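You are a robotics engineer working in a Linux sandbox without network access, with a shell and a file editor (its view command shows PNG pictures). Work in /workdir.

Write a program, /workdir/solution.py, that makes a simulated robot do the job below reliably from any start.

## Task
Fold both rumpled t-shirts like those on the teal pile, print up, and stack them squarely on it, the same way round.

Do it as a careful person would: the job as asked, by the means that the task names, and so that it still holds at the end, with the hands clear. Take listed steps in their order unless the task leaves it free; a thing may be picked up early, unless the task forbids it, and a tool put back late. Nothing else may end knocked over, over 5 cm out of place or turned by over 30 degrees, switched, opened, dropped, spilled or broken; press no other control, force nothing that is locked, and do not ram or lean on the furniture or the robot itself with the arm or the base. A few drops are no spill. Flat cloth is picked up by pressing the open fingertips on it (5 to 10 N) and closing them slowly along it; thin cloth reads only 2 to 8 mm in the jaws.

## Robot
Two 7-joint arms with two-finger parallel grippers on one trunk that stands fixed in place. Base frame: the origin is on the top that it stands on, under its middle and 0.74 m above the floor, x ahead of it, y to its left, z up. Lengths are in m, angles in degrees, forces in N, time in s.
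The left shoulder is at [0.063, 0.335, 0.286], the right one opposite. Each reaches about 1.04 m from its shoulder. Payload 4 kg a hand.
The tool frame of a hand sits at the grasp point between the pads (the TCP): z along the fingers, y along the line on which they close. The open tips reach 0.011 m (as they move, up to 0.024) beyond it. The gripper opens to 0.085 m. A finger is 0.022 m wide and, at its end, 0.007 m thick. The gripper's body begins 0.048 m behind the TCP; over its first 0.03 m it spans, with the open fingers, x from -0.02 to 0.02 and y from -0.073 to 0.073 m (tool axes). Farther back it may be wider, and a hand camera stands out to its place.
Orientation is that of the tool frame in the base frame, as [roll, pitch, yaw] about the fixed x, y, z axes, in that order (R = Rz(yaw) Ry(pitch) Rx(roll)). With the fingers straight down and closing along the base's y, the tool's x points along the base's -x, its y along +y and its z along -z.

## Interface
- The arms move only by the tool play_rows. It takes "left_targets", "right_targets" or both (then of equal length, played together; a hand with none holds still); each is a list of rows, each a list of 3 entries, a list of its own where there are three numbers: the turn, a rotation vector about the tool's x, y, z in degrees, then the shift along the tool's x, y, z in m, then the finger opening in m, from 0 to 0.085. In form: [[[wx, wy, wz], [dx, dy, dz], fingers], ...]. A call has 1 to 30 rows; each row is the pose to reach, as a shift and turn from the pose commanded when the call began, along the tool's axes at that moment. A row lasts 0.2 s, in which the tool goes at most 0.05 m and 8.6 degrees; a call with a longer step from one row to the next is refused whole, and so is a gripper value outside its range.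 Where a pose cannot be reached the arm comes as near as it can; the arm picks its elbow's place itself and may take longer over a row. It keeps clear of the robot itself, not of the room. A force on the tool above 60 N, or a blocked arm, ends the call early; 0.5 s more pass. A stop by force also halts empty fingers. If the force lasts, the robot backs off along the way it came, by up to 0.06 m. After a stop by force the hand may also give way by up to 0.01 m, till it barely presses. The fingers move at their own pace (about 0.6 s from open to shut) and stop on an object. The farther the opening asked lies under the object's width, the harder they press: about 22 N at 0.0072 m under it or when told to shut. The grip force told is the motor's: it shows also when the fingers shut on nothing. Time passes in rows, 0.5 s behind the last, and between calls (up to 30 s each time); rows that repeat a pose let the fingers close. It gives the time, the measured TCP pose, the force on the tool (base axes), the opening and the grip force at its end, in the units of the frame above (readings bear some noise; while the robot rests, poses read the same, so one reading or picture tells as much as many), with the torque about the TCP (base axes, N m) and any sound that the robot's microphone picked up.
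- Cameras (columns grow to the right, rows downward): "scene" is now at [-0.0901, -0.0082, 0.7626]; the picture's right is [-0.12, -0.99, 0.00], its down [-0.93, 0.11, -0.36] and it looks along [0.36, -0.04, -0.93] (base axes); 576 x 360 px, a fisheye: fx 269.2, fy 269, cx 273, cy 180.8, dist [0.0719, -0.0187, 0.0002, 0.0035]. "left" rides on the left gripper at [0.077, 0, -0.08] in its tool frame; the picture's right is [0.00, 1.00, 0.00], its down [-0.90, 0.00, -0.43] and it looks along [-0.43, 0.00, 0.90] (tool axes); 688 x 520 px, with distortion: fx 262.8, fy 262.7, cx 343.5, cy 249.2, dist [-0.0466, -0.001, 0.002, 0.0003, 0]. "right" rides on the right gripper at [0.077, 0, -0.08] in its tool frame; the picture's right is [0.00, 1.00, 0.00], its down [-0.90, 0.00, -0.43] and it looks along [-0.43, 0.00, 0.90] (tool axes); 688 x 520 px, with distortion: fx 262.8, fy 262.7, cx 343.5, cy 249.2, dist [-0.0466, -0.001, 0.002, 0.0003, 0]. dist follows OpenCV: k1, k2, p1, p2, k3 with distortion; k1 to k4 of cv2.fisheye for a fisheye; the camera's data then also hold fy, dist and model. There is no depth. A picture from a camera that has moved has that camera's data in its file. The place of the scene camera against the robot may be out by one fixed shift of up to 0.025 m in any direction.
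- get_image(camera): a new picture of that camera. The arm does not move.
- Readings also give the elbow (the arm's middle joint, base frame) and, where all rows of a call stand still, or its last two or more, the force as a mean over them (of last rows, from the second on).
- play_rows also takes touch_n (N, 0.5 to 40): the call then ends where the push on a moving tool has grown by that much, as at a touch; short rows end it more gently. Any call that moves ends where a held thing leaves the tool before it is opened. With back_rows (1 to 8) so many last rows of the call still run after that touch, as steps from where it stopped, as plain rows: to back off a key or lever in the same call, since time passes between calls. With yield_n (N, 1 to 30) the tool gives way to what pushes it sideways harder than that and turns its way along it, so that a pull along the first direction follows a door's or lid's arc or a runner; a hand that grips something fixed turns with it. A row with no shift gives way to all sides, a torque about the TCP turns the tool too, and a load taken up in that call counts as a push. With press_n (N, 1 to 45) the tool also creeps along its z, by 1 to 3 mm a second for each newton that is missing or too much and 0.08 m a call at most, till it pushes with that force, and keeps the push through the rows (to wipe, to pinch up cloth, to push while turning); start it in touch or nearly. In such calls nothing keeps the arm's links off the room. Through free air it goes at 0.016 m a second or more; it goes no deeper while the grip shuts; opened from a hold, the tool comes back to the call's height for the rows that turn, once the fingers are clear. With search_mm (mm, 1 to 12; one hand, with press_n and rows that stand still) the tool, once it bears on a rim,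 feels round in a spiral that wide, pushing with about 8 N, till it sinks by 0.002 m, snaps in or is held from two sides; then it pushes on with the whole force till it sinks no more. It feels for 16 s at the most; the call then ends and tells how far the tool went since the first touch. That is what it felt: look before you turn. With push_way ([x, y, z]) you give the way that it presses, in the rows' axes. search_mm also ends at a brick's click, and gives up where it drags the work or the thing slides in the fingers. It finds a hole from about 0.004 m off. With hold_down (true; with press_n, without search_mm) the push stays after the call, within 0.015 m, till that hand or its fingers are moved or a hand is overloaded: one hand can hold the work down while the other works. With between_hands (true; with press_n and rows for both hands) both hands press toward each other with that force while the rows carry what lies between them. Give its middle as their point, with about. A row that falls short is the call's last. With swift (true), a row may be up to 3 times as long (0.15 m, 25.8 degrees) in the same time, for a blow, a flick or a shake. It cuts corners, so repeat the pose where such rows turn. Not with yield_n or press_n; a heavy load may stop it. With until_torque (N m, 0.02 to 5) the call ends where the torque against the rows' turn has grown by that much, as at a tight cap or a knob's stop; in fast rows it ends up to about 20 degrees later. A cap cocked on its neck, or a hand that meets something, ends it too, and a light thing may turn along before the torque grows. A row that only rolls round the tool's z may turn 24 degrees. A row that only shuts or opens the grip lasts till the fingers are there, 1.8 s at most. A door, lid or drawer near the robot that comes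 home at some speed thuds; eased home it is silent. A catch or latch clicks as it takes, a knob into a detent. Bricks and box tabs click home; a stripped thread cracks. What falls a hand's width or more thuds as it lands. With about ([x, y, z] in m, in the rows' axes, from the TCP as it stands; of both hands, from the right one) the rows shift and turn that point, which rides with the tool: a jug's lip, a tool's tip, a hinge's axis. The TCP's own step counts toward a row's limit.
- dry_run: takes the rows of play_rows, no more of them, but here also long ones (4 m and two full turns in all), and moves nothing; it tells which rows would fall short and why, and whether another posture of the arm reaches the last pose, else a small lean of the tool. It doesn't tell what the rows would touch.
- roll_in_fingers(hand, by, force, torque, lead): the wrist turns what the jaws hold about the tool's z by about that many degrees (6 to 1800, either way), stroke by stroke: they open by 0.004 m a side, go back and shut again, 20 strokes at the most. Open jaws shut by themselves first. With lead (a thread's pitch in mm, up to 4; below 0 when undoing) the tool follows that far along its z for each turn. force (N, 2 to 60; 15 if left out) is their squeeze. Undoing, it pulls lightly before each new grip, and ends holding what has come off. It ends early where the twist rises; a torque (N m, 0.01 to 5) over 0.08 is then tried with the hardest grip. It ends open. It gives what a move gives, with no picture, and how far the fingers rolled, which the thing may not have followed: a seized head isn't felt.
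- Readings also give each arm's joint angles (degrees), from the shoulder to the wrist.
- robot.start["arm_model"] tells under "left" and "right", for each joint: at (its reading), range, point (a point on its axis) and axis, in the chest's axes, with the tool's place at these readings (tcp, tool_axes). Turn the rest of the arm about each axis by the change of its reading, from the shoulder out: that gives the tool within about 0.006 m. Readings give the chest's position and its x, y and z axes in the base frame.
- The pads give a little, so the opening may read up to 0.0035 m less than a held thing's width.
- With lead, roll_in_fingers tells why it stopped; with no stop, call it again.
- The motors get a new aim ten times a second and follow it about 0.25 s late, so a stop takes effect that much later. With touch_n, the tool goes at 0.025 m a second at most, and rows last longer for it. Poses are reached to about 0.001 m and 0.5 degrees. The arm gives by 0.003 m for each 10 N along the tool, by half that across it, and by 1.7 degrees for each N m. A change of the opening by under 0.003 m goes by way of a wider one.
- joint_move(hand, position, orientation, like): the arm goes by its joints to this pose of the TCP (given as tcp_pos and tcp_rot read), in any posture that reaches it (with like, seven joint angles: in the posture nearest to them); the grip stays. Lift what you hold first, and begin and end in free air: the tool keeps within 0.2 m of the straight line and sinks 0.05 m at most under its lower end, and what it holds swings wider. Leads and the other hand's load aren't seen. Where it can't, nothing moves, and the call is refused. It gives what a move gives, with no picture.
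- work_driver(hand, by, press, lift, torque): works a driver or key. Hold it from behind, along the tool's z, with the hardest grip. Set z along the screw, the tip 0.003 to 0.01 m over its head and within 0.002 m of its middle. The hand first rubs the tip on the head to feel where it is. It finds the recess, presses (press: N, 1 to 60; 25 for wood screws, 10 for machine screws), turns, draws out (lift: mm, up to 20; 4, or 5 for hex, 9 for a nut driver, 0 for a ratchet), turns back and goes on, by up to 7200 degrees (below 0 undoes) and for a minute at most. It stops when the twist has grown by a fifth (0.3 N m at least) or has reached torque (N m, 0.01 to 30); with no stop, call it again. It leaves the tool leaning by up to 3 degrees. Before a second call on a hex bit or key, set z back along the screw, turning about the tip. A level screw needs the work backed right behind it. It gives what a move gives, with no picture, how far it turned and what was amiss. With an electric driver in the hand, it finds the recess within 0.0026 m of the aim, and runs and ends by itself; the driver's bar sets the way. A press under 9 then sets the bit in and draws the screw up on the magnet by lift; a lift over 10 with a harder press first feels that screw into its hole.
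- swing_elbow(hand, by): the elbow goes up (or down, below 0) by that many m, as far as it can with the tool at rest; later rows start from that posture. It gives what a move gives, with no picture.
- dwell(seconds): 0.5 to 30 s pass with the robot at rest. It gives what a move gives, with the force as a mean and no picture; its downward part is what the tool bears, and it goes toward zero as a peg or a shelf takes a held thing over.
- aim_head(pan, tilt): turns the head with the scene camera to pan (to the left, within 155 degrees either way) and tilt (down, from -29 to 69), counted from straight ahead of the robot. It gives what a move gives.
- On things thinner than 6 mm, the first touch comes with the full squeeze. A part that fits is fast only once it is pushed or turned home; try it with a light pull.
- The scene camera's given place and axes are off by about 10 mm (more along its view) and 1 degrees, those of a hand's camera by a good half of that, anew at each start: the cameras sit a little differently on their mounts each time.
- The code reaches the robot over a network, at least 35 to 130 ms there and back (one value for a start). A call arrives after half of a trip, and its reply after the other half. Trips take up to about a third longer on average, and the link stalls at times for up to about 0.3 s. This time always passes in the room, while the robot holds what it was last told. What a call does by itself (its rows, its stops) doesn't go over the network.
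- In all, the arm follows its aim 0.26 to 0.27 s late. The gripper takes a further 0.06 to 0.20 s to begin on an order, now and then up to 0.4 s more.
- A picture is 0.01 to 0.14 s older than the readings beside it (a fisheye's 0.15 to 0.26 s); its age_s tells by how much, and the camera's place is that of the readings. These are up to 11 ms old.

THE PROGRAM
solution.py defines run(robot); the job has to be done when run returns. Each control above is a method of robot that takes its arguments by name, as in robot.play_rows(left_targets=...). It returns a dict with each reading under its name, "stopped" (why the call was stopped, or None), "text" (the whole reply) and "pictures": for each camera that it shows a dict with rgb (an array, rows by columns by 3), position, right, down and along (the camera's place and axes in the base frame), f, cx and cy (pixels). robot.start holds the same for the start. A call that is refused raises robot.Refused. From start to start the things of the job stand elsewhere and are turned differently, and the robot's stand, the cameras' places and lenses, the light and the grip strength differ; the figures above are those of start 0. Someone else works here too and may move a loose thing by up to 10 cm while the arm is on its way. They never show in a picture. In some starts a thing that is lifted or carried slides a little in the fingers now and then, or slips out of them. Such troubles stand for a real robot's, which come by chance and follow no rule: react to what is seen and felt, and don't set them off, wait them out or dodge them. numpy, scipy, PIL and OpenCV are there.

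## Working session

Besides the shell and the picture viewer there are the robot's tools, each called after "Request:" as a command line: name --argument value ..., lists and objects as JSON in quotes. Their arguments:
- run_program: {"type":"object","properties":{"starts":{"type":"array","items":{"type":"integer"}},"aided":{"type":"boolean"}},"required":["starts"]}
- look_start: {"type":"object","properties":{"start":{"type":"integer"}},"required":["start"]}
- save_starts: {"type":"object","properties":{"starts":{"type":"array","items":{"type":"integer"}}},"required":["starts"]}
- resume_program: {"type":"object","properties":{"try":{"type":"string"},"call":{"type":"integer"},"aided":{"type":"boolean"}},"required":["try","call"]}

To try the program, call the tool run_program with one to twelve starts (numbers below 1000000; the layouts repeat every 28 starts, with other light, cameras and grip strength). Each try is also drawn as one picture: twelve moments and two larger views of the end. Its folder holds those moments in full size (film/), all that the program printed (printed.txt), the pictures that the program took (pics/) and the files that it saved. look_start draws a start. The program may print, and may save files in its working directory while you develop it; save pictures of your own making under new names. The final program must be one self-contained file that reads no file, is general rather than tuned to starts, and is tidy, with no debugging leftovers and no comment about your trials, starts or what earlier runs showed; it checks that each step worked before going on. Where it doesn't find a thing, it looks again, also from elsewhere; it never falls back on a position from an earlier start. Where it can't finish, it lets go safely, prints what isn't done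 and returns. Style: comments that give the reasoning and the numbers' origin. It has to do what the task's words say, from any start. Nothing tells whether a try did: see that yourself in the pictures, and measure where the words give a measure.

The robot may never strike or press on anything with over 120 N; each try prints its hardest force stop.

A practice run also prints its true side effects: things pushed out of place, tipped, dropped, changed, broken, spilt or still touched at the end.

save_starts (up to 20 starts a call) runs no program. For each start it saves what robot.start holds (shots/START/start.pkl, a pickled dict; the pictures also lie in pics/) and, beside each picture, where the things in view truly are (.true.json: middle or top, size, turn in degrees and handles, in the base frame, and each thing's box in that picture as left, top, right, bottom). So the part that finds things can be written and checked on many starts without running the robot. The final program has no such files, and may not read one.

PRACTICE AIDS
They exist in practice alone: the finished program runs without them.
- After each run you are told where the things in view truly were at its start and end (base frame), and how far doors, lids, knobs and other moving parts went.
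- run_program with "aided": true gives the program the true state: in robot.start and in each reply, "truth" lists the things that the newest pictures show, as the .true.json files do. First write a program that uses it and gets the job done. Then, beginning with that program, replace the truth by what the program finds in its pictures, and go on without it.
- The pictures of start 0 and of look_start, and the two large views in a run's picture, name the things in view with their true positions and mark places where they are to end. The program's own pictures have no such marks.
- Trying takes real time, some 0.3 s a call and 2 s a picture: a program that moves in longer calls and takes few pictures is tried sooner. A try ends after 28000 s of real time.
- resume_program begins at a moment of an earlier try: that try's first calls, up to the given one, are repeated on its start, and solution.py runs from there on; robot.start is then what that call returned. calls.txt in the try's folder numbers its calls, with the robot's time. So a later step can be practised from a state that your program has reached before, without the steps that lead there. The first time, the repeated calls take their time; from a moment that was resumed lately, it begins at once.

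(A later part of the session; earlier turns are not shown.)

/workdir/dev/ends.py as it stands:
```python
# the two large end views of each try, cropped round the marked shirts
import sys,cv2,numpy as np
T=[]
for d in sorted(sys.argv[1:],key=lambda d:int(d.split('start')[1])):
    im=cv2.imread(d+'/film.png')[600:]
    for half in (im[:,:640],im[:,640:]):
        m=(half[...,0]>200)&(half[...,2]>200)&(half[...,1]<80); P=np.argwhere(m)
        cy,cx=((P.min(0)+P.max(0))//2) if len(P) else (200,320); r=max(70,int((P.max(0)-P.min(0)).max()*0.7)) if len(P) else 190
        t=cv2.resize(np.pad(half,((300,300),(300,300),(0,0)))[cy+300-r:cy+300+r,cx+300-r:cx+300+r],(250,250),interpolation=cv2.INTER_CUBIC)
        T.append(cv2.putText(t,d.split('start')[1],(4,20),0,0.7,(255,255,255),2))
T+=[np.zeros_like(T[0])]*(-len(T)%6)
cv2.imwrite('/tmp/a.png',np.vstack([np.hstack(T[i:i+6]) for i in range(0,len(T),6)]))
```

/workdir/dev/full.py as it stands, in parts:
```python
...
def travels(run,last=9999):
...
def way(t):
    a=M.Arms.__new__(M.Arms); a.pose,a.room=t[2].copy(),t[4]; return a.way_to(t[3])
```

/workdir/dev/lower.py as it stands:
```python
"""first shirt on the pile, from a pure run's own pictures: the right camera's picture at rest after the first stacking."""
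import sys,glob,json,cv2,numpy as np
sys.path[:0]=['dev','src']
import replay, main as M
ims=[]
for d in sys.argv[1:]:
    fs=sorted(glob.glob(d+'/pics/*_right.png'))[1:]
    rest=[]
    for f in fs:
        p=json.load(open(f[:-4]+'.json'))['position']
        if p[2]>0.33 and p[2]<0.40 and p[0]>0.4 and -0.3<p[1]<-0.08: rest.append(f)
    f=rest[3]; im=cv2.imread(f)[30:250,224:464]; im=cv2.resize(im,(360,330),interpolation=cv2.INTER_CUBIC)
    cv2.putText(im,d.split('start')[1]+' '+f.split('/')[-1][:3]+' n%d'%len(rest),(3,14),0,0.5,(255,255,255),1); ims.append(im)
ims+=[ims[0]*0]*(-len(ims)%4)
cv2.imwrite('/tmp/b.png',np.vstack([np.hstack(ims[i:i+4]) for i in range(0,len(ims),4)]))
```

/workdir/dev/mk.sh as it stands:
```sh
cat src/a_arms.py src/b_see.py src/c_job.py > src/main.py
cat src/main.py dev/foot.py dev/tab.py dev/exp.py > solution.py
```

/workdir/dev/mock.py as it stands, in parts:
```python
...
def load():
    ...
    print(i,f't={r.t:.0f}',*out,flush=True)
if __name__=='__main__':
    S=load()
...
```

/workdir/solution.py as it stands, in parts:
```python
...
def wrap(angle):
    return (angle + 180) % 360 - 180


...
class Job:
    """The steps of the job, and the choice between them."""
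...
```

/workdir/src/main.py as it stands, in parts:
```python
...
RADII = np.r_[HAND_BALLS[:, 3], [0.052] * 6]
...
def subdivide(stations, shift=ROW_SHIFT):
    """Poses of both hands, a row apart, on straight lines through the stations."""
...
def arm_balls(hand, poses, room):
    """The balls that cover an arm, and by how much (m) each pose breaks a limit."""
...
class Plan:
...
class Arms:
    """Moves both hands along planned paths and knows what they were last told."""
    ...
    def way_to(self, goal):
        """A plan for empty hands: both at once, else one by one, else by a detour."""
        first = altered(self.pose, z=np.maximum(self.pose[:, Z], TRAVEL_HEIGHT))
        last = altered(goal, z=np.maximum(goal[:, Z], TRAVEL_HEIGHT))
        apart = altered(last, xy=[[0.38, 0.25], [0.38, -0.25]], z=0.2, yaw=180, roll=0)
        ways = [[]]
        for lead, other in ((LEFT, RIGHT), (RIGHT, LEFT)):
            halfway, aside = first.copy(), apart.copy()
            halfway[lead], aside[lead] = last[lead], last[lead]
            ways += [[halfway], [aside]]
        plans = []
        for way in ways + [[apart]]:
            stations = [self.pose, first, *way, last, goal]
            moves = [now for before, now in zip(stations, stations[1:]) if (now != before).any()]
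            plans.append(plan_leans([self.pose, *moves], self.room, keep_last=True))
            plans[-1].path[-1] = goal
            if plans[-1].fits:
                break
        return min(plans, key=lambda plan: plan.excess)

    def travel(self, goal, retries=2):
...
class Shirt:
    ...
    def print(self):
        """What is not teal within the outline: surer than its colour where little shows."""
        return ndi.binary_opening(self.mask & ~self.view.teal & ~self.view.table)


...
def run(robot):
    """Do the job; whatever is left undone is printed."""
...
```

View /tmp/a.png

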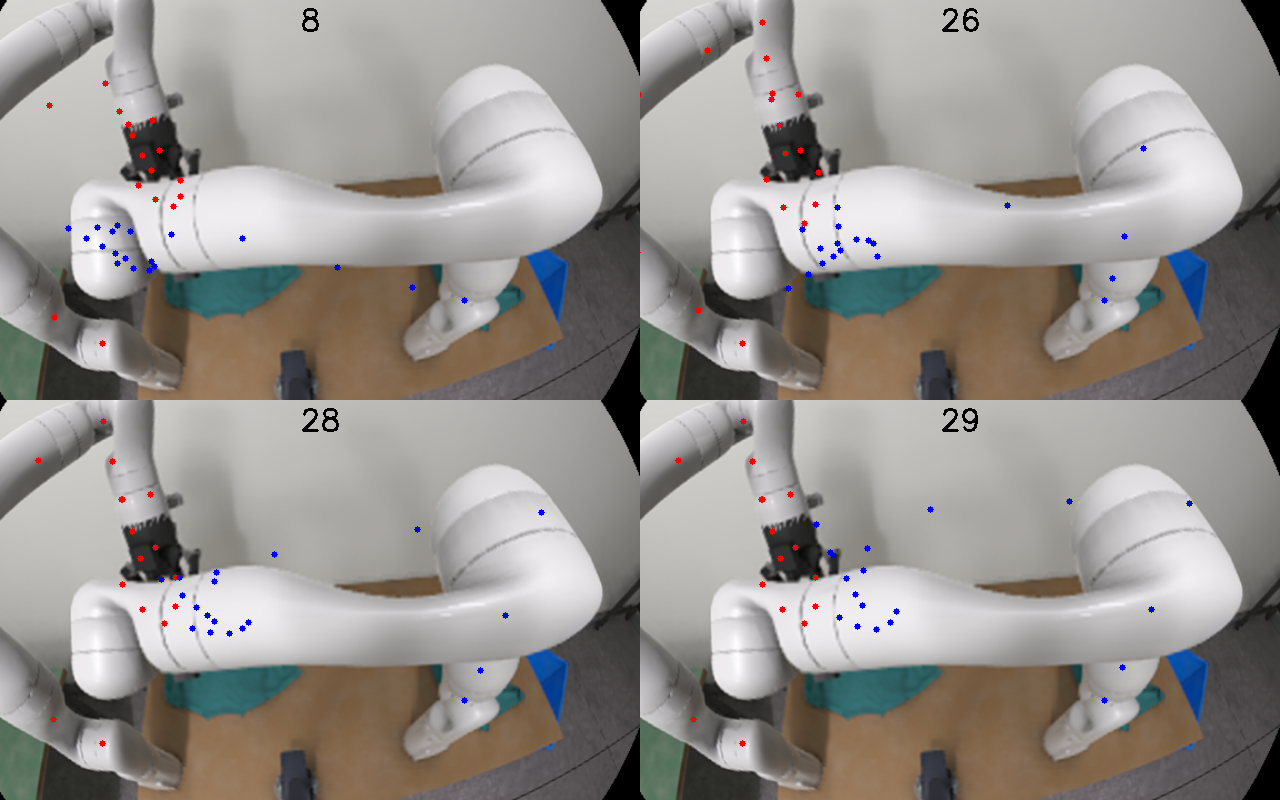

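```bash
cd /workdir; cat > /tmp/ways.py <<'E'
import sys; sys.path[:0]=['dev','src']
from full import *
from multiprocessing import Pool
def one(run):
    T,left=travels(run); out=[]; pl=M.plan_leans
    for t in T:
        ap=np.abs(t[3]-t[2]).max(0)
        if ap[:3].max()<0.004: continue
        P=[]
        def spy(st,*a,**k):
            p=pl(st,*a,**k); P.append(p); return M.Plan(p.path,p.cost,p.excess+1)
        M.plan_leans=spy; way(t); M.plan_leans=pl
        rec=[]
        for p in P:
            Q=M.subdivide(list(p.path)); l,_=M.arm_balls(0,Q[:,0],t[4]); r,_=M.arm_balls(1,Q[:,1],t[4])
            g=np.linalg.norm(l[:,:,None]-r[:,None],axis=-1)-M.BERTHS
            hand=g.copy(); hand[:,11:,11:]=9
            rec.append((len(Q)-1,p.cost,p.excess,g[1:].min(),hand[1:].min()))
        out.append((t,np.array(rec)))
    return run,left,out
if __name__=='__main__':
    runs=[d.split('/')[1] for d in sorted(glob.glob('runs/038_start*')+glob.glob('runs/035_start*'))]
    with Pool(2) as p: R=p.map(one,runs,1)
    pickle.dump(R,open('/tmp/ways.pkl','wb'))
    print([(r[-3:],l,len(o)) for r,l,o in R])
E
time OMP_NUM_THREADS=1 timeout 400 python3 /tmp/ways.py 2>&1 | tail -3
cat > /tmp/ways2.py <<'E'
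import sys; sys.path[:0]=['dev','src']
from full import *
import collections
R=pickle.load(open('/tmp/ways.pkl','rb')); A=[x for _,_,o in R for x in o]; print(len(A))
old=lambda r: next((i for i in range(6) if r[i,2]<0.005),int(r[:,2].argmin()))
print('old',collections.Counter(old(r) for t,r in A))
def stats(name,f):
    g=np.array([r[f(r),3:5] for t,r in A]); print(name,dict(collections.Counter(f(r) for t,r in A)),'gap<0',(g<0).sum(0),'<5mm',(g<.005).sum(0),'<10',(g<.01).sum(0),'min',g.min(0))
stats('old',old)
for w in (0.5,1,2,4): stats(w,lambda r:int((r[:,1]+w*r[:,0]+1e4*(r[:,2]>=.005)).argmin()))
for t,r in A:
    o=old(r); n=int((r[:,1]+1*r[:,0]+1e4*(r[:,2]>=.005)).argmin())
    if o or n or r[o,3]<0.005: print(t[0][-3:],t[1],t[2][:,:3].ravel().round(2),t[3][:,:3].ravel().round(2),o,r[o],n,r[n])
E
python3 /tmp/ways2.py | cut -c1-210 | head -70
```

```text
Setback: the shirt has moved.
[('115', 0, 46), ('116', 0, 43), ('120', 0, 38), ('130', 0, 46), ('131', 0, 48), ('132', 0, 41), ('133', 80, 29), ('135', 0, 38), ('136', 0, 48), ('137', 0, 45), ('139', 0, 47), ('175', 0, 47), ('140', 0, 39), ('141', 55, 11), ('142', 0, 47), ('150', 0, 42), ('151', 0, 42), ('153', 0, 44), ('154', 0, 46), ('156', 0, 43), ('161', 0, 38), ('166', 0, 47), ('173', 0, 48), ('177', 0, 44)]
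1007
old Counter({0: 974, 2: 32, 1: 1})
old {0: 974, 2: 32, 1: 1} gap<0 [4 1] <5mm [17  2] <10 [51  6] min [-0.003 -0.002]
0.5 {0: 954, 5: 15, 2: 32, 4: 5, 1: 1} gap<0 [3 1] <5mm [8 1] <10 [44  3] min [-0.003 -0.002]
1 {0: 956, 5: 16, 2: 30, 4: 4, 1: 1} gap<0 [3 1] <5mm [8 1] <10 [44  3] min [-0.003 -0.002]
2 {0: 965, 5: 14, 4: 4, 2: 23, 1: 1} gap<0 [3 1] <5mm [10  1] <10 [49  3] min [-0.003 -0.002]
4 {0: 979, 5: 13, 4: 4, 2: 10, 1: 1} gap<0 [5 1] <5mm [20  1] <10 [52  3] min [-0.003 -0.002]
115 49 [0.56 0.28 0.06 0.29 0.32 0.06] [ 0.25  0.19  0.38  0.25 -0.01  0.38] 2 [25.    13.802  0.005  0.005  0.02 ] 5 [24.    13.281  0.005  0.005  0.02 ]
115 71 [0.56 0.28 0.06 0.29 0.33 0.06] [ 0.25  0.19  0.38  0.25 -0.01  0.38] 2 [26.    11.661  0.003  0.007  0.021] 5 [25.    11.404  0.003  0.007  0.021]
116 47 [0.56 0.28 0.06 0.32 0.33 0.06] [ 0.25  0.19  0.38  0.25 -0.01  0.38] 0 [15.    35.23   0.006  0.004  0.019] 2 [26.    17.348  0.006  0.005  0.019]
116 69 [0.56 0.28 0.06 0.31 0.35 0.06] [ 0.25  0.19  0.38  0.25 -0.01  0.38] 0 [15.    29.613  0.004 -0.001  0.006] 4 [20.     7.976 -0.    -0.001  0.02 ]
116 173 [0.56 0.28 0.06 0.33 0.35 0.06] [ 0.25  0.19  0.38  0.25 -0.01  0.38] 0 [15.    68.547  0.005  0.004  0.012] 2 [25.    40.121  0.005  0.007  0.012]
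120 46 [0.56 0.29 0.06 0.31 0.33 0.06] [ 0.25  0.19  0.38  0.25 -0.01  0.38] 2 [27.    18.75   0.001  0.004  0.013] 2 [27.    18.75   0.001  0.004  0.013]
120 148 [0.56 0.27 0.06 0.31 0.33 0.06] [ 0.25  0.19  0.38  0.25 -0.01  0.38] 0 [14.    30.087  0.004  0.004  0.02 ] 5 [24.     9.041  0.001  0.011  0.034]
130 70 [0.55 0.29 0.06 0.3  0.32 0.06] [ 0.25  0.19  0.38  0.25 -0.01  0.38] 2 [24.    10.42   0.004  0.011  0.037] 2 [24.    10.42   0.004  0.011  0.037]
130 173 [0.56 0.28 0.06 0.33 0.33 0.06] [ 0.25  0.19  0.38  0.25 -0.01  0.38] 0 [16.    33.115  0.003  0.005  0.02 ] 5 [26.     9.237 -0.001  0.008  0.016]
130 195 [0.56 0.29 0.06 0.33 0.33 0.06] [ 0.25  0.19  0.38  0.25 -0.01  0.38] 0 [13.    25.168  0.005  0.005  0.023] 5 [24.     6.284  0.001  0.009  0.023]
131 48 [0.56 0.28 0.06 0.3  0.32 0.06] [ 0.25  0.18  0.38  0.25 -0.02  0.38] 2 [24.    15.23   0.006  0.012  0.04 ] 2 [24.    15.23   0.006  0.012  0.04 ]
131 174 [0.56 0.28 0.06 0.3  0.32 0.06] [ 0.25  0.18  0.38  0.25 -0.02  0.38] 0 [13.    20.794  0.004  0.006  0.025] 2 [24.     8.212  0.003  0.014  0.039]
131 196 [0.55 0.28 0.06 0.32 0.32 0.06] [ 0.25  0.18  0.38  0.25 -0.02  0.38] 0 [13.    23.38   0.004  0.005  0.021] 5 [24.     7.954  0.     0.008  0.024]
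132 46 [0.56 0.28 0.06 0.31 0.34 0.06] [ 0.25  0.19  0.38  0.25 -0.01  0.38] 2 [27.    31.76   0.008  0.005  0.011] 2 [27.    31.76   0.008  0.005  0.011]
132 150 [0.56 0.28 0.06 0.34 0.34 0.06] [ 0.25  0.19  0.38  0.25 -0.01  0.38] 2 [27.    20.421  0.003  0.006  0.018] 5 [26.    21.183  0.003  0.006  0.018]
132 172 [0.55 0.28 0.06 0.33 0.34 0.06] [ 0.25  0.19  0.38  0.25 -0.01  0.38] 2 [26.    24.465  0.005  0.01   0.016] 2 [26.    24.465  0.005  0.01   0.016]
133 48 [0.56 0.29 0.06 0.31 0.33 0.06] [ 0.25  0.19  0.38  0.25 -0.01  0.38] 2 [27.    21.32   0.006  0.004  0.014] 2 [27.    21.32   0.006  0.004  0.014]
133 71 [0.56 0.29 0.06 0.3  0.33 0.06] [ 0.25  0.19  0.38  0.25 -0.01  0.38] 2 [26.    13.439  0.004  0.006  0.02 ] 2 [26.    13.439  0.004  0.006  0.02 ]
135 47 [0.56 0.28 0.06 0.3  0.32 0.06] [ 0.25  0.19  0.38  0.25 -0.01  0.38] 2 [25.    10.873  0.003  0.007  0.024] 5 [24.    11.257  0.003  0.007  0.024]
135 151 [0.56 0.28 0.06 0.34 0.34 0.06] [ 0.25  0.19  0.38  0.25 -0.01  0.38] 2 [27.    14.143  0.003  0.009  0.017] 2 [27.    14.143  0.003  0.009  0.017]
136 73 [0.55 0.29 0.06 0.29 0.34 0.06] [ 0.25  0.19  0.38  0.25 -0.01  0.38] 2 [27.    22.409  0.007  0.006  0.015] 2 [27.    22.409  0.007  0.006  0.015]
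137 47 [0.56 0.27 0.06 0.29 0.32 0.06] [ 0.25  0.19  0.38  0.25 -0.01  0.38] 2 [25.     8.862  0.003  0.007  0.03 ] 5 [24.     9.179  0.003  0.007  0.03 ]
137 70 [0.56 0.28 0.06 0.29 0.32 0.06] [ 0.25  0.19  0.38  0.25 -0.01  0.38] 2 [25.     7.816  0.002  0.008  0.031] 5 [24.     7.701  0.002  0.008  0.031]
137 170 [ 0.28 -0.08  0.06  0.56  0.    0.06] [ 0.25  0.19  0.38  0.25 -0.01  0.38] 0 [21.     3.515  0.     0.01   0.01 ] 2 [22.     1.55   0.     0.027  0.037]
139 71 [0.56 0.29 0.06 0.29 0.33 0.06] [ 0.25  0.19  0.38  0.25 -0.01  0.38] 0 [15.    35.908  0.006  0.006  0.025] 5 [25.    15.111  0.006  0.009  0.032]
139 173 [0.56 0.29 0.06 0.34 0.34 0.06] [ 0.25  0.19  0.38  0.25 -0.01  0.38] 2 [27.    10.677  0.002  0.01   0.018] 5 [26.    10.78   0.002  0.01   0.018]
139 195 [0.56 0.29 0.06 0.33 0.34 0.06] [ 0.25  0.19  0.38  0.25 -0.01  0.38] 2 [25.    26.59   0.005  0.007  0.015] 2 [25.    26.59   0.005  0.007  0.015]
175 171 [0.56 0.34 0.06 0.34 0.39 0.06] [0.25 0.24 0.38 0.25 0.04 0.38] 2 [31.    23.979  0.002  0.008  0.008] 4 [22.    25.015  0.002  0.008  0.008]
175 196 [0.55 0.33 0.06 0.33 0.39 0.06] [0.25 0.24 0.38 0.25 0.04 0.38] 2 [28.     6.354  0.     0.016  0.016] 4 [19.     8.165  0.     0.017  0.017]
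140 46 [0.56 0.28 0.06 0.3  0.33 0.06] [ 0.25  0.19  0.38  0.25 -0.01  0.38] 2 [26.    18.97   0.006  0.006  0.023] 2 [26.    18.97   0.006  0.006  0.023]
140 149 [0.56 0.29 0.06 0.3  0.32 0.06] [ 0.25  0.19  0.38  0.25 -0.01  0.38] 2 [24.    10.955  0.004  0.012  0.04 ] 2 [24.    10.955  0.004  0.012  0.04 ]
141 46 [0.56 0.28 0.06 0.3  0.34 0.06] [ 0.25  0.19  0.38  0.25 -0.01  0.38] 0 [13.    79.484  0.003 -0.     0.019] 2 [26.    36.318  0.003  0.009  0.019]
142 68 [0.55 0.29 0.06 0.29 0.34 0.06] [ 0.25  0.19  0.38  0.25 -0.01  0.38] 1 [ 36.    132.328   0.005  -0.002  -0.002] 1 [ 36.    132.328   0.005  -0.002  -0.002]
142 172 [0.56 0.28 0.06 0.33 0.33 0.06] [ 0.25  0.19  0.38  0.25 -0.01  0.38] 0 [14.    29.892  0.004  0.005  0.022] 5 [25.     9.019  0.002  0.011  0.023]
142 195 [0.55 0.28 0.06 0.33 0.33 0.06] [ 0.25  0.19  0.38  0.25 -0.01  0.38] 2 [26.    13.366  0.004  0.006  0.012] 2 [26.    13.366  0.004  0.006  0.012]
150 165 [0.56 0.29 0.06 0.31 0.32 0.06] [ 0.25  0.19  0.38  0.25 -0.01  0.38] 0 [13.    21.795  0.004  0.006  0.026] 2 [24.    10.092  0.004  0.014  0.038]
151 46 [0.56 0.29 0.06 0.29 0.33 0.06] [ 0.25  0.19  0.38  0.25 -0.01  0.38] 2 [26.    18.04   0.007  0.003  0.016] 2 [26.    18.04   0.007  0.003  0.016]
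151 150 [0.55 0.28 0.06 0.34 0.33 0.06] [ 0.25  0.19  0.38  0.25 -0.01  0.38] 2 [24.     7.736  0.001  0.01   0.025] 2 [24.     7.736  0.001  0.01   0.025]
151 172 [0.56 0.28 0.06 0.33 0.33 0.06] [ 0.25  0.19  0.38  0.25 -0.01  0.38] 0 [16.    42.655  0.003  0.002  0.016] 2 [26.    11.885 -0.002  0.007  0.016]
153 47 [0.56 0.28 0.06 0.3  0.32 0.06] [ 0.25  0.19  0.38  0.25 -0.01  0.38] 0 [14.     6.799  0.    -0.003  0.016] 0 [14.     6.799  0.    -0.003  0.016]
153 70 [0.55 0.28 0.06 0.3  0.33 0.06] [ 0.25  0.19  0.38  0.25 -0.01  0.38] 2 [26.    20.796  0.006  0.006  0.019] 2 [26.    20.796  0.006  0.006  0.019]
154 49 [0.56 0.28 0.06 0.3  0.32 0.06] [ 0.25  0.19  0.38  0.25 -0.01  0.38] 2 [24.    10.086  0.004  0.007  0.036] 2 [24.    10.086  0.004  0.007  0.036]
154 72 [0.56 0.28 0.06 0.3  0.32 0.06] [ 0.25  0.19  0.38  0.25 -0.01  0.38] 2 [24.     7.901  0.003  0.007  0.035] 2 [24.     7.901  0.003  0.007  0.035]
154 185 [0.56 0.29 0.06 0.33 0.34 0.06] [ 0.25  0.19  0.38  0.25 -0.01  0.38] 0 [16.    43.149 -0.     0.004  0.011] 2 [26.    18.07  -0.002  0.005  0.011]
156 46 [0.56 0.28 0.06 0.3  0.33 0.06] [ 0.25  0.19  0.38  0.25 -0.01  0.38] 2 [25.    15.906  0.006  0.004  0.021] 2 [25.    15.906  0.006  0.004  0.021]
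156 172 [0.56 0.29 0.06 0.31 0.33 0.06] [ 0.25  0.19  0.38  0.25 -0.01  0.38] 0 [14.    33.303  0.007  0.006  0.022] 2 [25.    16.76   0.007  0.011  0.033]
161 46 [0.55 0.28 0.06 0.32 0.33 0.06] [ 0.25  0.19  0.38  0.25 -0.01  0.38] 0 [14.    30.954  0.005  0.004  0.021] 2 [25.     9.648  0.002  0.01   0.021]
161 149 [0.56 0.28 0.06 0.32 0.33 0.06] [ 0.25  0.19  0.38  0.25 -0.01  0.38] 2 [25.     7.461  0.001  0.009  0.021] 2 [25.     7.461  0.001  0.009  0.021]
166 197 [0.55 0.33 0.06 0.32 0.38 0.06] [0.25 0.24 0.38 0.25 0.04 0.38] 0 [16.    24.028  0.003  0.003  0.003] 4 [19.     7.122  0.     0.019  0.019]
177 47 [0.51 0.29 0.06 0.25 0.33 0.06] [ 0.25  0.19  0.38  0.25 -0.01  0.38] 2 [26.    12.606  0.003  0.007  0.011] 5 [25.    11.341  0.003  0.007  0.011]
177 70 [0.51 0.29 0.06 0.25 0.33 0.06] [ 0.25  0.19  0.38  0.25 -0.01  0.38] 2 [25.    11.301  0.003  0.007  0.009] 5 [25.     9.531  0.003  0.007  0.011]
177 177 [0.51 0.29 0.06 0.25 0.33 0.06] [ 0.25  0.19  0.38  0.25 -0.01  0.38] 2 [26.     9.096  0.003  0.007  0.023] 5 [25.     8.972  0.003  0.007  0.023]
real	2m44.725s
user	5m15.255s
sys	0m1.815s
```

```bash
cd /workdir; python3 - <<'E'
def sub(f,a,b):
    s=open(f).read(); assert s.count(a)==1,(f,a); open(f,'w').write(s.replace(a,b))
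sub('src/a_arms.py','''        """A plan for empty hands: both at once, else one by one, else by a detour."""
''','''        """A plan for empty hands: both at once, one by one or by a detour.

        On a way that only just fits, the arms touch as soon as one of them lags. So the
        roomiest is taken, with each row counted like 0.5 mm too little room.
        """
''')
sub('src/a_arms.py','''            if plans[-1].fits:
                break
        return min(plans, key=lambda plan: plan.excess)
''','''            if plans[0].cost < 10:      # about the rows that a detour would add
                break
        return min(plans, key=lambda plan: plan.cost + len(plan.path))
''')
E
cat src/a_arms.py src/b_see.py src/c_job.py > src/main.py
cat > /tmp/ways3.py <<'E'
import sys; sys.path[:0]=['dev','src']
from full import *
from multiprocessing import Pool
import importlib.util,collections
sp=importlib.util.spec_from_file_location('old','/tmp/src_038/main.py'); O=importlib.util.module_from_spec(sp); sys.modules['old']=O; sp.loader.exec_module(O)
def gaps(p,room):
    Q=M.subdivide(list(p.path)); l,_=M.arm_balls(0,Q[:,0],room); r,_=M.arm_balls(1,Q[:,1],room)
    g=np.linalg.norm(l[:,:,None]-r[:,None],axis=-1)-M.BERTHS; hand=g.copy(); hand[:,11:,11:]=9
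    return (len(Q)-1,p.cost,p.excess,g[1:].min(),hand[1:].min())
new=M.Arms.way_to
def one(run):
    out=[]
    def way_to(s,goal):
        n=new(s,goal)
        if len(n.path)>1: out.append((run[-3:],s.pose[:,:3].ravel().round(2),goal[:,:3].ravel().round(2),np.array(gaps(O.Arms.way_to(s,goal),s.room)),np.array(gaps(n,s.room))))
        return n
    M.Arms.way_to=way_to
    return run,travels(run)[1],out
if __name__=='__main__':
    t=pickle.load(open('/tmp/t141.pkl','rb')); rng=np.random.default_rng(0); G=[]
    for k in range(40):
        p=t[2].copy(); p[:,:3]+=rng.normal(0,0.003,(2,3)); a=M.Arms.__new__(M.Arms); a.pose,a.room=p,t[4]
        G.append([gaps(O.Arms.way_to(a,t[3]),t[4]),gaps(new(a,t[3]),t[4])])
    G=np.array(G); print('141 jittered: hand gap <3mm old/new',(G[:,:,4]<0.003).sum(0),'min',G[:,:,4].min(0),'max excess',G[:,:,2].max(0))
    runs=[d.split('/')[1] for d in sorted(glob.glob('runs/038_start*')+glob.glob('runs/035_start*'))]
    with Pool(2) as p: R=p.map(one,runs,1)
    print([(r[-3:],l) for r,l,o in R if l]); A=[x for _,_,o in R for x in o]
    for k in (3,4): g=np.array([a[k] for a in A]); print(len(A),'max cost',g[:,1].max(),'max excess',g[:,2].max(),'gap<5mm',(g[:,3:]<.005).sum(0),'min',g[:,3:].min(0))
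    ch=[a for a in A if a[3][0]!=a[4][0]]; print('changed',len(ch))
    for a in A:
        if (a[3][0]!=a[4][0] and a[2][2]!=0.38) or a[4][4]<0.008 or a[4][1]>45: print(*a)
E
OMP_NUM_THREADS=1 timeout 400 python3 /tmp/ways3.py 2>&1 | cut -c1-200 | tail -40
```

```text
141 jittered: hand gap <3mm old/new [11  9] min [-0.004 -0.001] max excess [0.006 0.006]
Setback: the shirt has moved.
[('133', 80), ('141', 55)]
1433 max cost 132.3282748990623 max excess 0.009539216638085287 gap<5mm [20  3] min [-0.015 -0.002]
1433 max cost 40.12067411229376 max excess 0.009539216638085287 gap<5mm [9 0] min [-0.015  0.008]
changed 26
175 [ 0.33  0.14  0.42  0.39 -0.15  0.27] [0.57 0.25 0.06 0.36 0.32 0.06] [15.    15.796  0.002  0.003  0.003] [22.     3.596  0.     0.011  0.017]
175 [0.56 0.34 0.06 0.34 0.39 0.06] [0.25 0.24 0.38 0.25 0.04 0.38] [31.    23.979  0.002  0.008  0.008] [22.    25.015  0.002  0.008  0.008]
```

```bash
cd /workdir; cat > /tmp/ways4.py <<'E'
import sys; sys.path[:0]=['dev','src','/tmp']
from ways3 import *
def raw(p,room):
    Q=M.subdivide(list(p.path)); l,_=M.arm_balls(0,Q[:,0],room); r,_=M.arm_balls(1,Q[:,1],room)
    g=np.linalg.norm(l[:,:,None]-r[:,None],axis=-1)-M.RADII[:,None]-M.RADII
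    return len(Q)-1,g.min(),*np.unravel_index(g.argmin(),g.shape)
t=pickle.load(open('/tmp/t141.pkl','rb')); rng=np.random.default_rng(0); G=[]
for k in range(40):
    p=t[2].copy(); p[:,:3]+=rng.normal(0,0.003,(2,3)); a=M.Arms.__new__(M.Arms); a.pose,a.room=p,t[4]
    G.append([raw(O.Arms.way_to(a,t[3]),t[4]),raw(new(a,t[3]),t[4])])
G=np.array(G)
for k in (0,1): print(G[np.argsort(G[:,k,1])[:6],k].tolist().__repr__()[:0],np.round(G[np.argsort(G[:,k,1])[:6],k],3).tolist())
E
python3 /tmp/ways4.py; cp src/main.py solution.py; rm -rf /tmp/src_039; cp -r src /tmp/src_039; python3 dev/mock.py "[5,9]" | sed -E 's/survey.*h=\S+//; s/:[0-9]+s\/[0-9.]+//g'; ls runs | grep -E '_start(143|144|148|155|157|158|159|162|169|170|174|180)$'; md5sum solution.py
```

```text
 [[35.0, -0.004, 26.0, 0.0, 4.0], [36.0, -0.004, 27.0, 0.0, 4.0], [36.0, -0.002, 27.0, 0.0, 4.0], [35.0, -0.002, 26.0, 0.0, 4.0], [36.0, -0.002, 27.0, 0.0, 4.0], [37.0, -0.002, 28.0, 0.0, 4.0]]
 [[28.0, 0.008, 4.0, 15.0, 11.0], [28.0, 0.01, 4.0, 15.0, 11.0], [28.0, 0.01, 4.0, 15.0, 11.0], [28.0, 0.01, 4.0, 15.0, 11.0], [28.0, 0.01, 4.0, 15.0, 11.0], [28.0, 0.011, 4.0, 15.0, 11.0]]
5 t=321  open flat air1 air-1 side side folded stacked open flat air1 air-1 side side folded stacked
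9 t=324  open flat air1 air-1 side side folded stacked open flat air1 air-1 side side folded stacked
91046ec7a4403e2957250a636e8cbc4f  solution.py
```

Request:
run_program --starts '[143,144,148,155,157,158,159,162,169,170,174,180]'

```text
start 143: the program ran to its end; ended at 444 s after 242 calls; force stops 0; side effects: none; picture: runs/039_start143/film.png
truly, at the start (base frame, m): teal t-shirt middle [0.197, 0.192, 0.009]; teal t-shirt middle [0.186, -0.525, 0.009]; folded teal t-shirt middle [0.443, -0.196, 0.03], turned -89.0 degrees; folded teal t-shirt middle [0.45, -0.202, 0.01], turned -91.0 degrees
truly, at the end (base frame, m): teal t-shirt middle [0.438, -0.195, 0.052]; teal t-shirt middle [0.441, -0.2, 0.075]; folded teal t-shirt middle [0.443, -0.196, 0.03], turned -89.0 degrees; folded teal t-shirt middle [0.45, -0.202, 0.01], turned -91.0 degrees

start 144: the program ran to its end; ended at 436 s after 238 calls; force stops 0; side effects: none; picture: runs/039_start144/film.png
truly, at the start (base frame, m): teal t-shirt middle [0.214, 0.194, 0.009]; teal t-shirt middle [0.212, -0.519, 0.009]; folded teal t-shirt middle [0.443, -0.196, 0.03], turned -89.0 degrees; folded teal t-shirt middle [0.45, -0.202, 0.01], turned -91.0 degrees
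truly, at the end (base frame, m): teal t-shirt middle [0.447, -0.2, 0.052]; teal t-shirt middle [0.449, -0.2, 0.074]; folded teal t-shirt middle [0.443, -0.196, 0.03], turned -89.0 degrees; folded teal t-shirt middle [0.45, -0.202, 0.01], turned -91.0 degrees

start 148: the program ran to its end; ended at 451 s after 239 calls; force stops 0; side effects: none; picture: runs/039_start148/film.png
truly, at the start (base frame, m): teal t-shirt middle [0.248, 0.141, 0.009]; teal t-shirt middle [0.207, -0.59, 0.009]; folded teal t-shirt middle [0.443, -0.196, 0.03], turned -89.0 degrees; folded teal t-shirt middle [0.45, -0.202, 0.01], turned -91.0 degrees
truly, at the end (base frame, m): teal t-shirt middle [0.436, -0.195, 0.052]; teal t-shirt middle [0.438, -0.198, 0.076]; folded teal t-shirt middle [0.443, -0.196, 0.03], turned -89.0 degrees; folded teal t-shirt middle [0.45, -0.202, 0.01], turned -91.0 degrees

start 155: the program ran to its end; ended at 461 s after 239 calls; force stops 0; side effects: none; picture: runs/039_start155/film.png
truly, at the start (base frame, m): teal t-shirt middle [0.208, 0.198, 0.009]; teal t-shirt middle [0.198, -0.513, 0.009]; folded teal t-shirt middle [0.443, -0.196, 0.03], turned -89.0 degrees; folded teal t-shirt middle [0.45, -0.202, 0.01], turned -91.0 degrees
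truly, at the end (base frame, m): teal t-shirt middle [0.441, -0.2, 0.052]; teal t-shirt middle [0.442, -0.198, 0.075]; folded teal t-shirt middle [0.443, -0.196, 0.03], turned -89.0 degrees; folded teal t-shirt middle [0.45, -0.202, 0.01], turned -91.0 degrees

start 157: the program ran to its end; ended at 474 s after 242 calls; force stops 0; side effects: none; picture: runs/039_start157/film.png
truly, at the start (base frame, m): teal t-shirt middle [0.244, 0.206, 0.009]; teal t-shirt middle [0.249, -0.577, 0.009]; folded teal t-shirt middle [0.443, -0.196, 0.03], turned -89.0 degrees; folded teal t-shirt middle [0.45, -0.202, 0.01], turned -91.0 degrees
truly, at the end (base frame, m): teal t-shirt middle [0.443, -0.198, 0.053]; teal t-shirt middle [0.439, -0.199, 0.076]; folded teal t-shirt middle [0.443, -0.196, 0.03], turned -89.0 degrees; folded teal t-shirt middle [0.45, -0.202, 0.01], turned -91.0 degrees

start 158: the program ran to its end; ended at 398 s after 217 calls; force stops 0; side effects: none; picture: runs/039_start158/film.png
truly, at the start (base frame, m): teal t-shirt middle [0.247, 0.168, 0.009]; teal t-shirt middle [0.163, -0.587, 0.009]; folded teal t-shirt middle [0.443, -0.196, 0.03], turned -89.0 degrees; folded teal t-shirt middle [0.45, -0.202, 0.01], turned -91.0 degrees
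truly, at the end (base frame, m): teal t-shirt middle [0.44, -0.192, 0.052]; teal t-shirt middle [0.44, -0.193, 0.076]; folded teal t-shirt middle [0.443, -0.196, 0.03], turned -89.0 degrees; folded teal t-shirt middle [0.45, -0.202, 0.01], turned -91.0 degrees

start 159: the program ran to its end; ended at 489 s after 262 calls; force stops 0; side effects: none; picture: runs/039_start159/film.png
truly, at the start (base frame, m): teal t-shirt middle [0.193, 0.213, 0.009]; teal t-shirt middle [0.156, -0.511, 0.009]; folded teal t-shirt middle [0.443, -0.196, 0.03], turned -89.0 degrees; folded teal t-shirt middle [0.45, -0.202, 0.01], turned -91.0 degrees
truly, at the end (base frame, m): teal t-shirt middle [0.437, -0.196, 0.052]; teal t-shirt middle [0.44, -0.196, 0.073]; folded teal t-shirt middle [0.443, -0.196, 0.03], turned -89.0 degrees; folded teal t-shirt middle [0.45, -0.202, 0.01], turned -91.0 degrees

start 162: the program ran to its end; ended at 506 s after 261 calls; force stops 0; side effects: none; picture: runs/039_start162/film.png
truly, at the start (base frame, m): teal t-shirt middle [0.228, 0.166, 0.009]; teal t-shirt middle [0.241, -0.592, 0.009]; folded teal t-shirt middle [0.443, -0.196, 0.03], turned -89.0 degrees; folded teal t-shirt middle [0.45, -0.202, 0.01], turned -91.0 degrees
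truly, at the end (base frame, m): teal t-shirt middle [0.443, -0.195, 0.052]; teal t-shirt middle [0.442, -0.2, 0.076]; folded teal t-shirt middle [0.443, -0.196, 0.03], turned -89.0 degrees; folded teal t-shirt middle [0.45, -0.202, 0.01], turned -91.0 degrees

start 169: the program ran to its end; ended at 462 s after 240 calls; force stops 0; side effects: none; picture: runs/039_start169/film.png
truly, at the start (base frame, m): teal t-shirt middle [0.234, 0.151, 0.009]; teal t-shirt middle [0.213, -0.562, 0.009]; folded teal t-shirt middle [0.443, -0.196, 0.03], turned -89.0 degrees; folded teal t-shirt middle [0.45, -0.202, 0.01], turned -91.0 degrees
truly, at the end (base frame, m): teal t-shirt middle [0.445, -0.195, 0.053]; teal t-shirt middle [0.438, -0.199, 0.077]; folded teal t-shirt middle [0.443, -0.196, 0.03], turned -89.0 degrees; folded teal t-shirt middle [0.45, -0.202, 0.01], turned -91.0 degrees

start 170: the program ran to its end; ended at 448 s after 246 calls; force stops 0; side effects: none; picture: runs/039_start170/film.png
truly, at the start (base frame, m): teal t-shirt middle [0.246, 0.122, 0.009]; teal t-shirt middle [0.145, -0.534, 0.009]; folded teal t-shirt middle [0.443, -0.196, 0.03], turned -89.0 degrees; folded teal t-shirt middle [0.45, -0.202, 0.01], turned -91.0 degrees
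truly, at the end (base frame, m): teal t-shirt middle [0.44, -0.203, 0.051]; teal t-shirt middle [0.443, -0.197, 0.075]; folded teal t-shirt middle [0.443, -0.196, 0.03], turned -89.0 degrees; folded teal t-shirt middle [0.45, -0.202, 0.01], turned -91.0 degrees

start 174: the program ran to its end; ended at 455 s after 240 calls; force stops 0; side effects: none; picture: runs/039_start174/film.png
truly, at the start (base frame, m): teal t-shirt middle [0.245, 0.189, 0.009]; teal t-shirt middle [0.243, -0.555, 0.009]; folded teal t-shirt middle [0.443, -0.196, 0.03], turned -89.0 degrees; folded teal t-shirt middle [0.45, -0.202, 0.01], turned -91.0 degrees
truly, at the end (base frame, m): teal t-shirt middle [0.439, -0.192, 0.052]; teal t-shirt middle [0.44, -0.194, 0.076]; folded teal t-shirt middle [0.443, -0.196, 0.03], turned -89.0 degrees; folded teal t-shirt middle [0.45, -0.202, 0.01], turned -91.0 degrees

start 180: the program ran to its end; ended at 473 s after 251 calls; force stops 0; side effects: none; picture: runs/039_start180/film.png
truly, at the start (base frame, m): teal t-shirt middle [0.26, 0.193, 0.009]; teal t-shirt middle [0.241, -0.545, 0.009]; folded teal t-shirt middle [0.443, -0.196, 0.03], turned -89.0 degrees; folded teal t-shirt middle [0.45, -0.202, 0.01], turned -91.0 degrees
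truly, at the end (base frame, m): teal t-shirt middle [0.437, -0.195, 0.053]; teal t-shirt middle [0.447, -0.197, 0.078]; folded teal t-shirt middle [0.443, -0.196, 0.03], turned -89.0 degrees; folded teal t-shirt middle [0.45, -0.202, 0.01], turned -91.0 degrees
```

```bash
cd /workdir; cat runs/039_start*/printed.txt | wc -c; md5sum solution.py runs/039_start143/solution.py; python3 dev/ends.py runs/039_start*; python3 dev/lower.py runs/039_start*
cat > /tmp/meas.py <<'E'
import sys; sys.path[:0]=['dev','src']
from full import *
from multiprocessing import Pool
ct=M.Job.check_top
def one(run):
    out=[]
    def check_top(s):
        ct(s); p,t=s.room.pile,s.top; out.append([round(float(v),1) for v in (1000*np.linalg.norm(t.centre-p.centre),M.wrap(t.heading-p.heading),1000*(t.length-p.length),1000*(t.width-p.width))])
    M.Job.check_top=check_top
    return run[-3:],travels(run)[1],out
if __name__=='__main__':
    with Pool(2) as p:
        for r in p.map(one,[d.split('/')[1] for d in sorted(glob.glob('runs/039_start*'))],1): print(*r)
E
OMP_NUM_THREADS=1 python3 /tmp/meas.py; grep -niE 'trial|start [0-9]|earlier run|debug|TODO|imwrite|pickle|truth' solution.py; grep -n 'print(' solution.py
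```

```text
0
91046ec7a4403e2957250a636e8cbc4f  solution.py
91046ec7a4403e2957250a636e8cbc4f  runs/039_start143/solution.py
143 0 [[4.7, 0.2, -9.2, 3.8], [6.5, -1.9, -4.6, 7.8]]
144 0 [[8.1, -0.2, 0.5, -2.8], [13.4, -0.1, -1.3, -1.0]]
148 0 [[2.8, -0.4, -4.2, -4.8], [1.2, 1.2, -6.5, 2.9]]
155 0 [[5.0, -1.4, -6.2, 16.1], [5.3, 1.5, -2.6, 10.8]]
157 0 [[6.9, 1.0, -1.8, -1.5], [4.2, -2.4, -7.8, 17.1]]
158 0 [[5.5, 3.2, -5.9, 1.7], [5.3, 2.1, -7.2, 5.9]]
159 0 [[4.4, 1.6, -8.0, 29.8], [3.6, -0.0, -11.5, 16.3]]
162 0 [[6.9, 2.0, 1.0, -3.4], [7.8, 0.2, -8.1, 0.3]]
169 0 [[8.4, -0.7, 2.2, -5.8], [3.3, -0.8, 1.1, 3.4]]
170 0 [[10.3, -0.8, 2.8, 3.4], [7.4, 2.3, -6.7, 9.2]]
174 0 [[7.8, 0.7, -0.2, -5.4], [4.9, 1.3, -2.9, -1.0]]
180 0 [[3.8, 1.2, -7.5, -5.6], [9.3, -4.4, -1.6, 0.8]]
639:    def print(self):
1375:                    print("Setback: the shirt stayed on a finger.")
1379:                print(f"Setback: {setback}.")
1414:        print(f"Not done: {fault}.")
```

View /tmp/a.png

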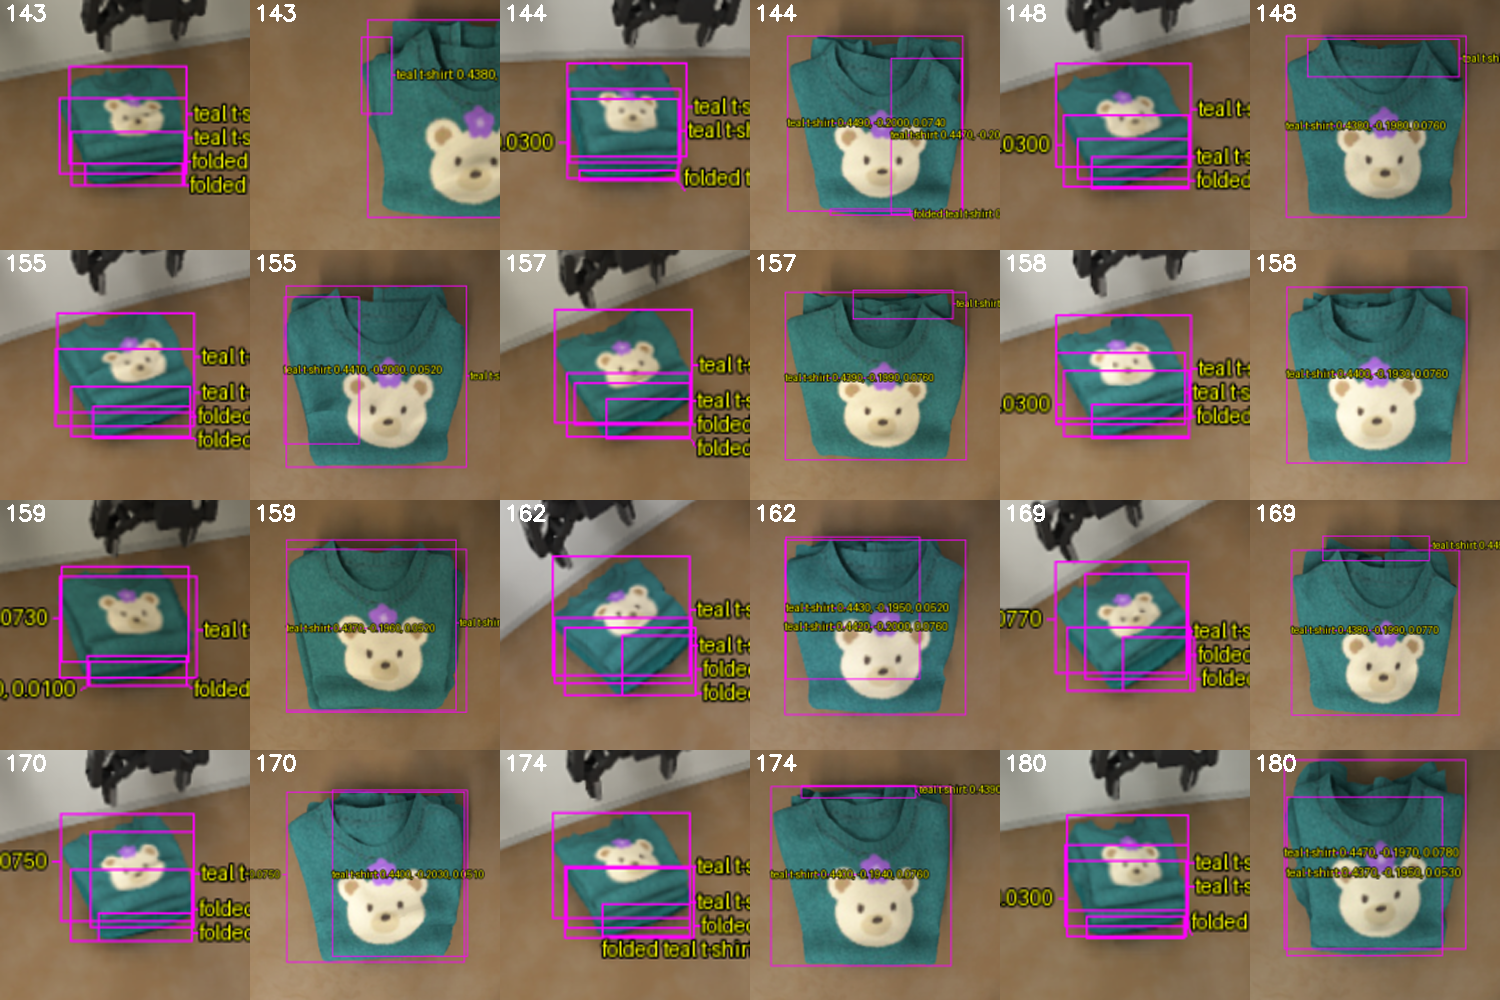

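View /tmp/b.png

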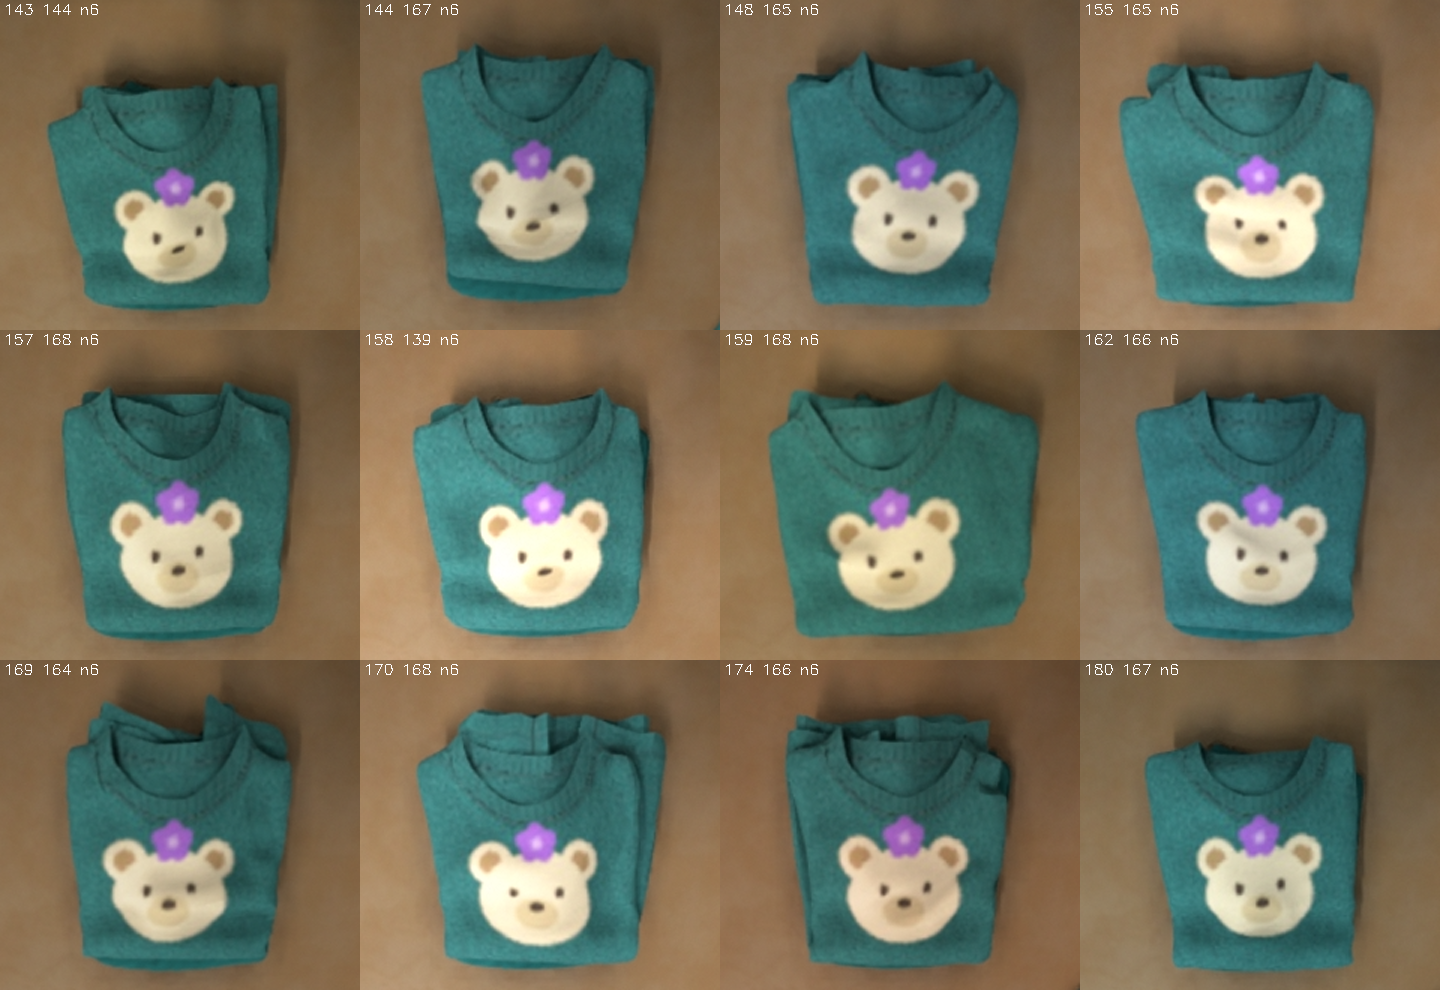

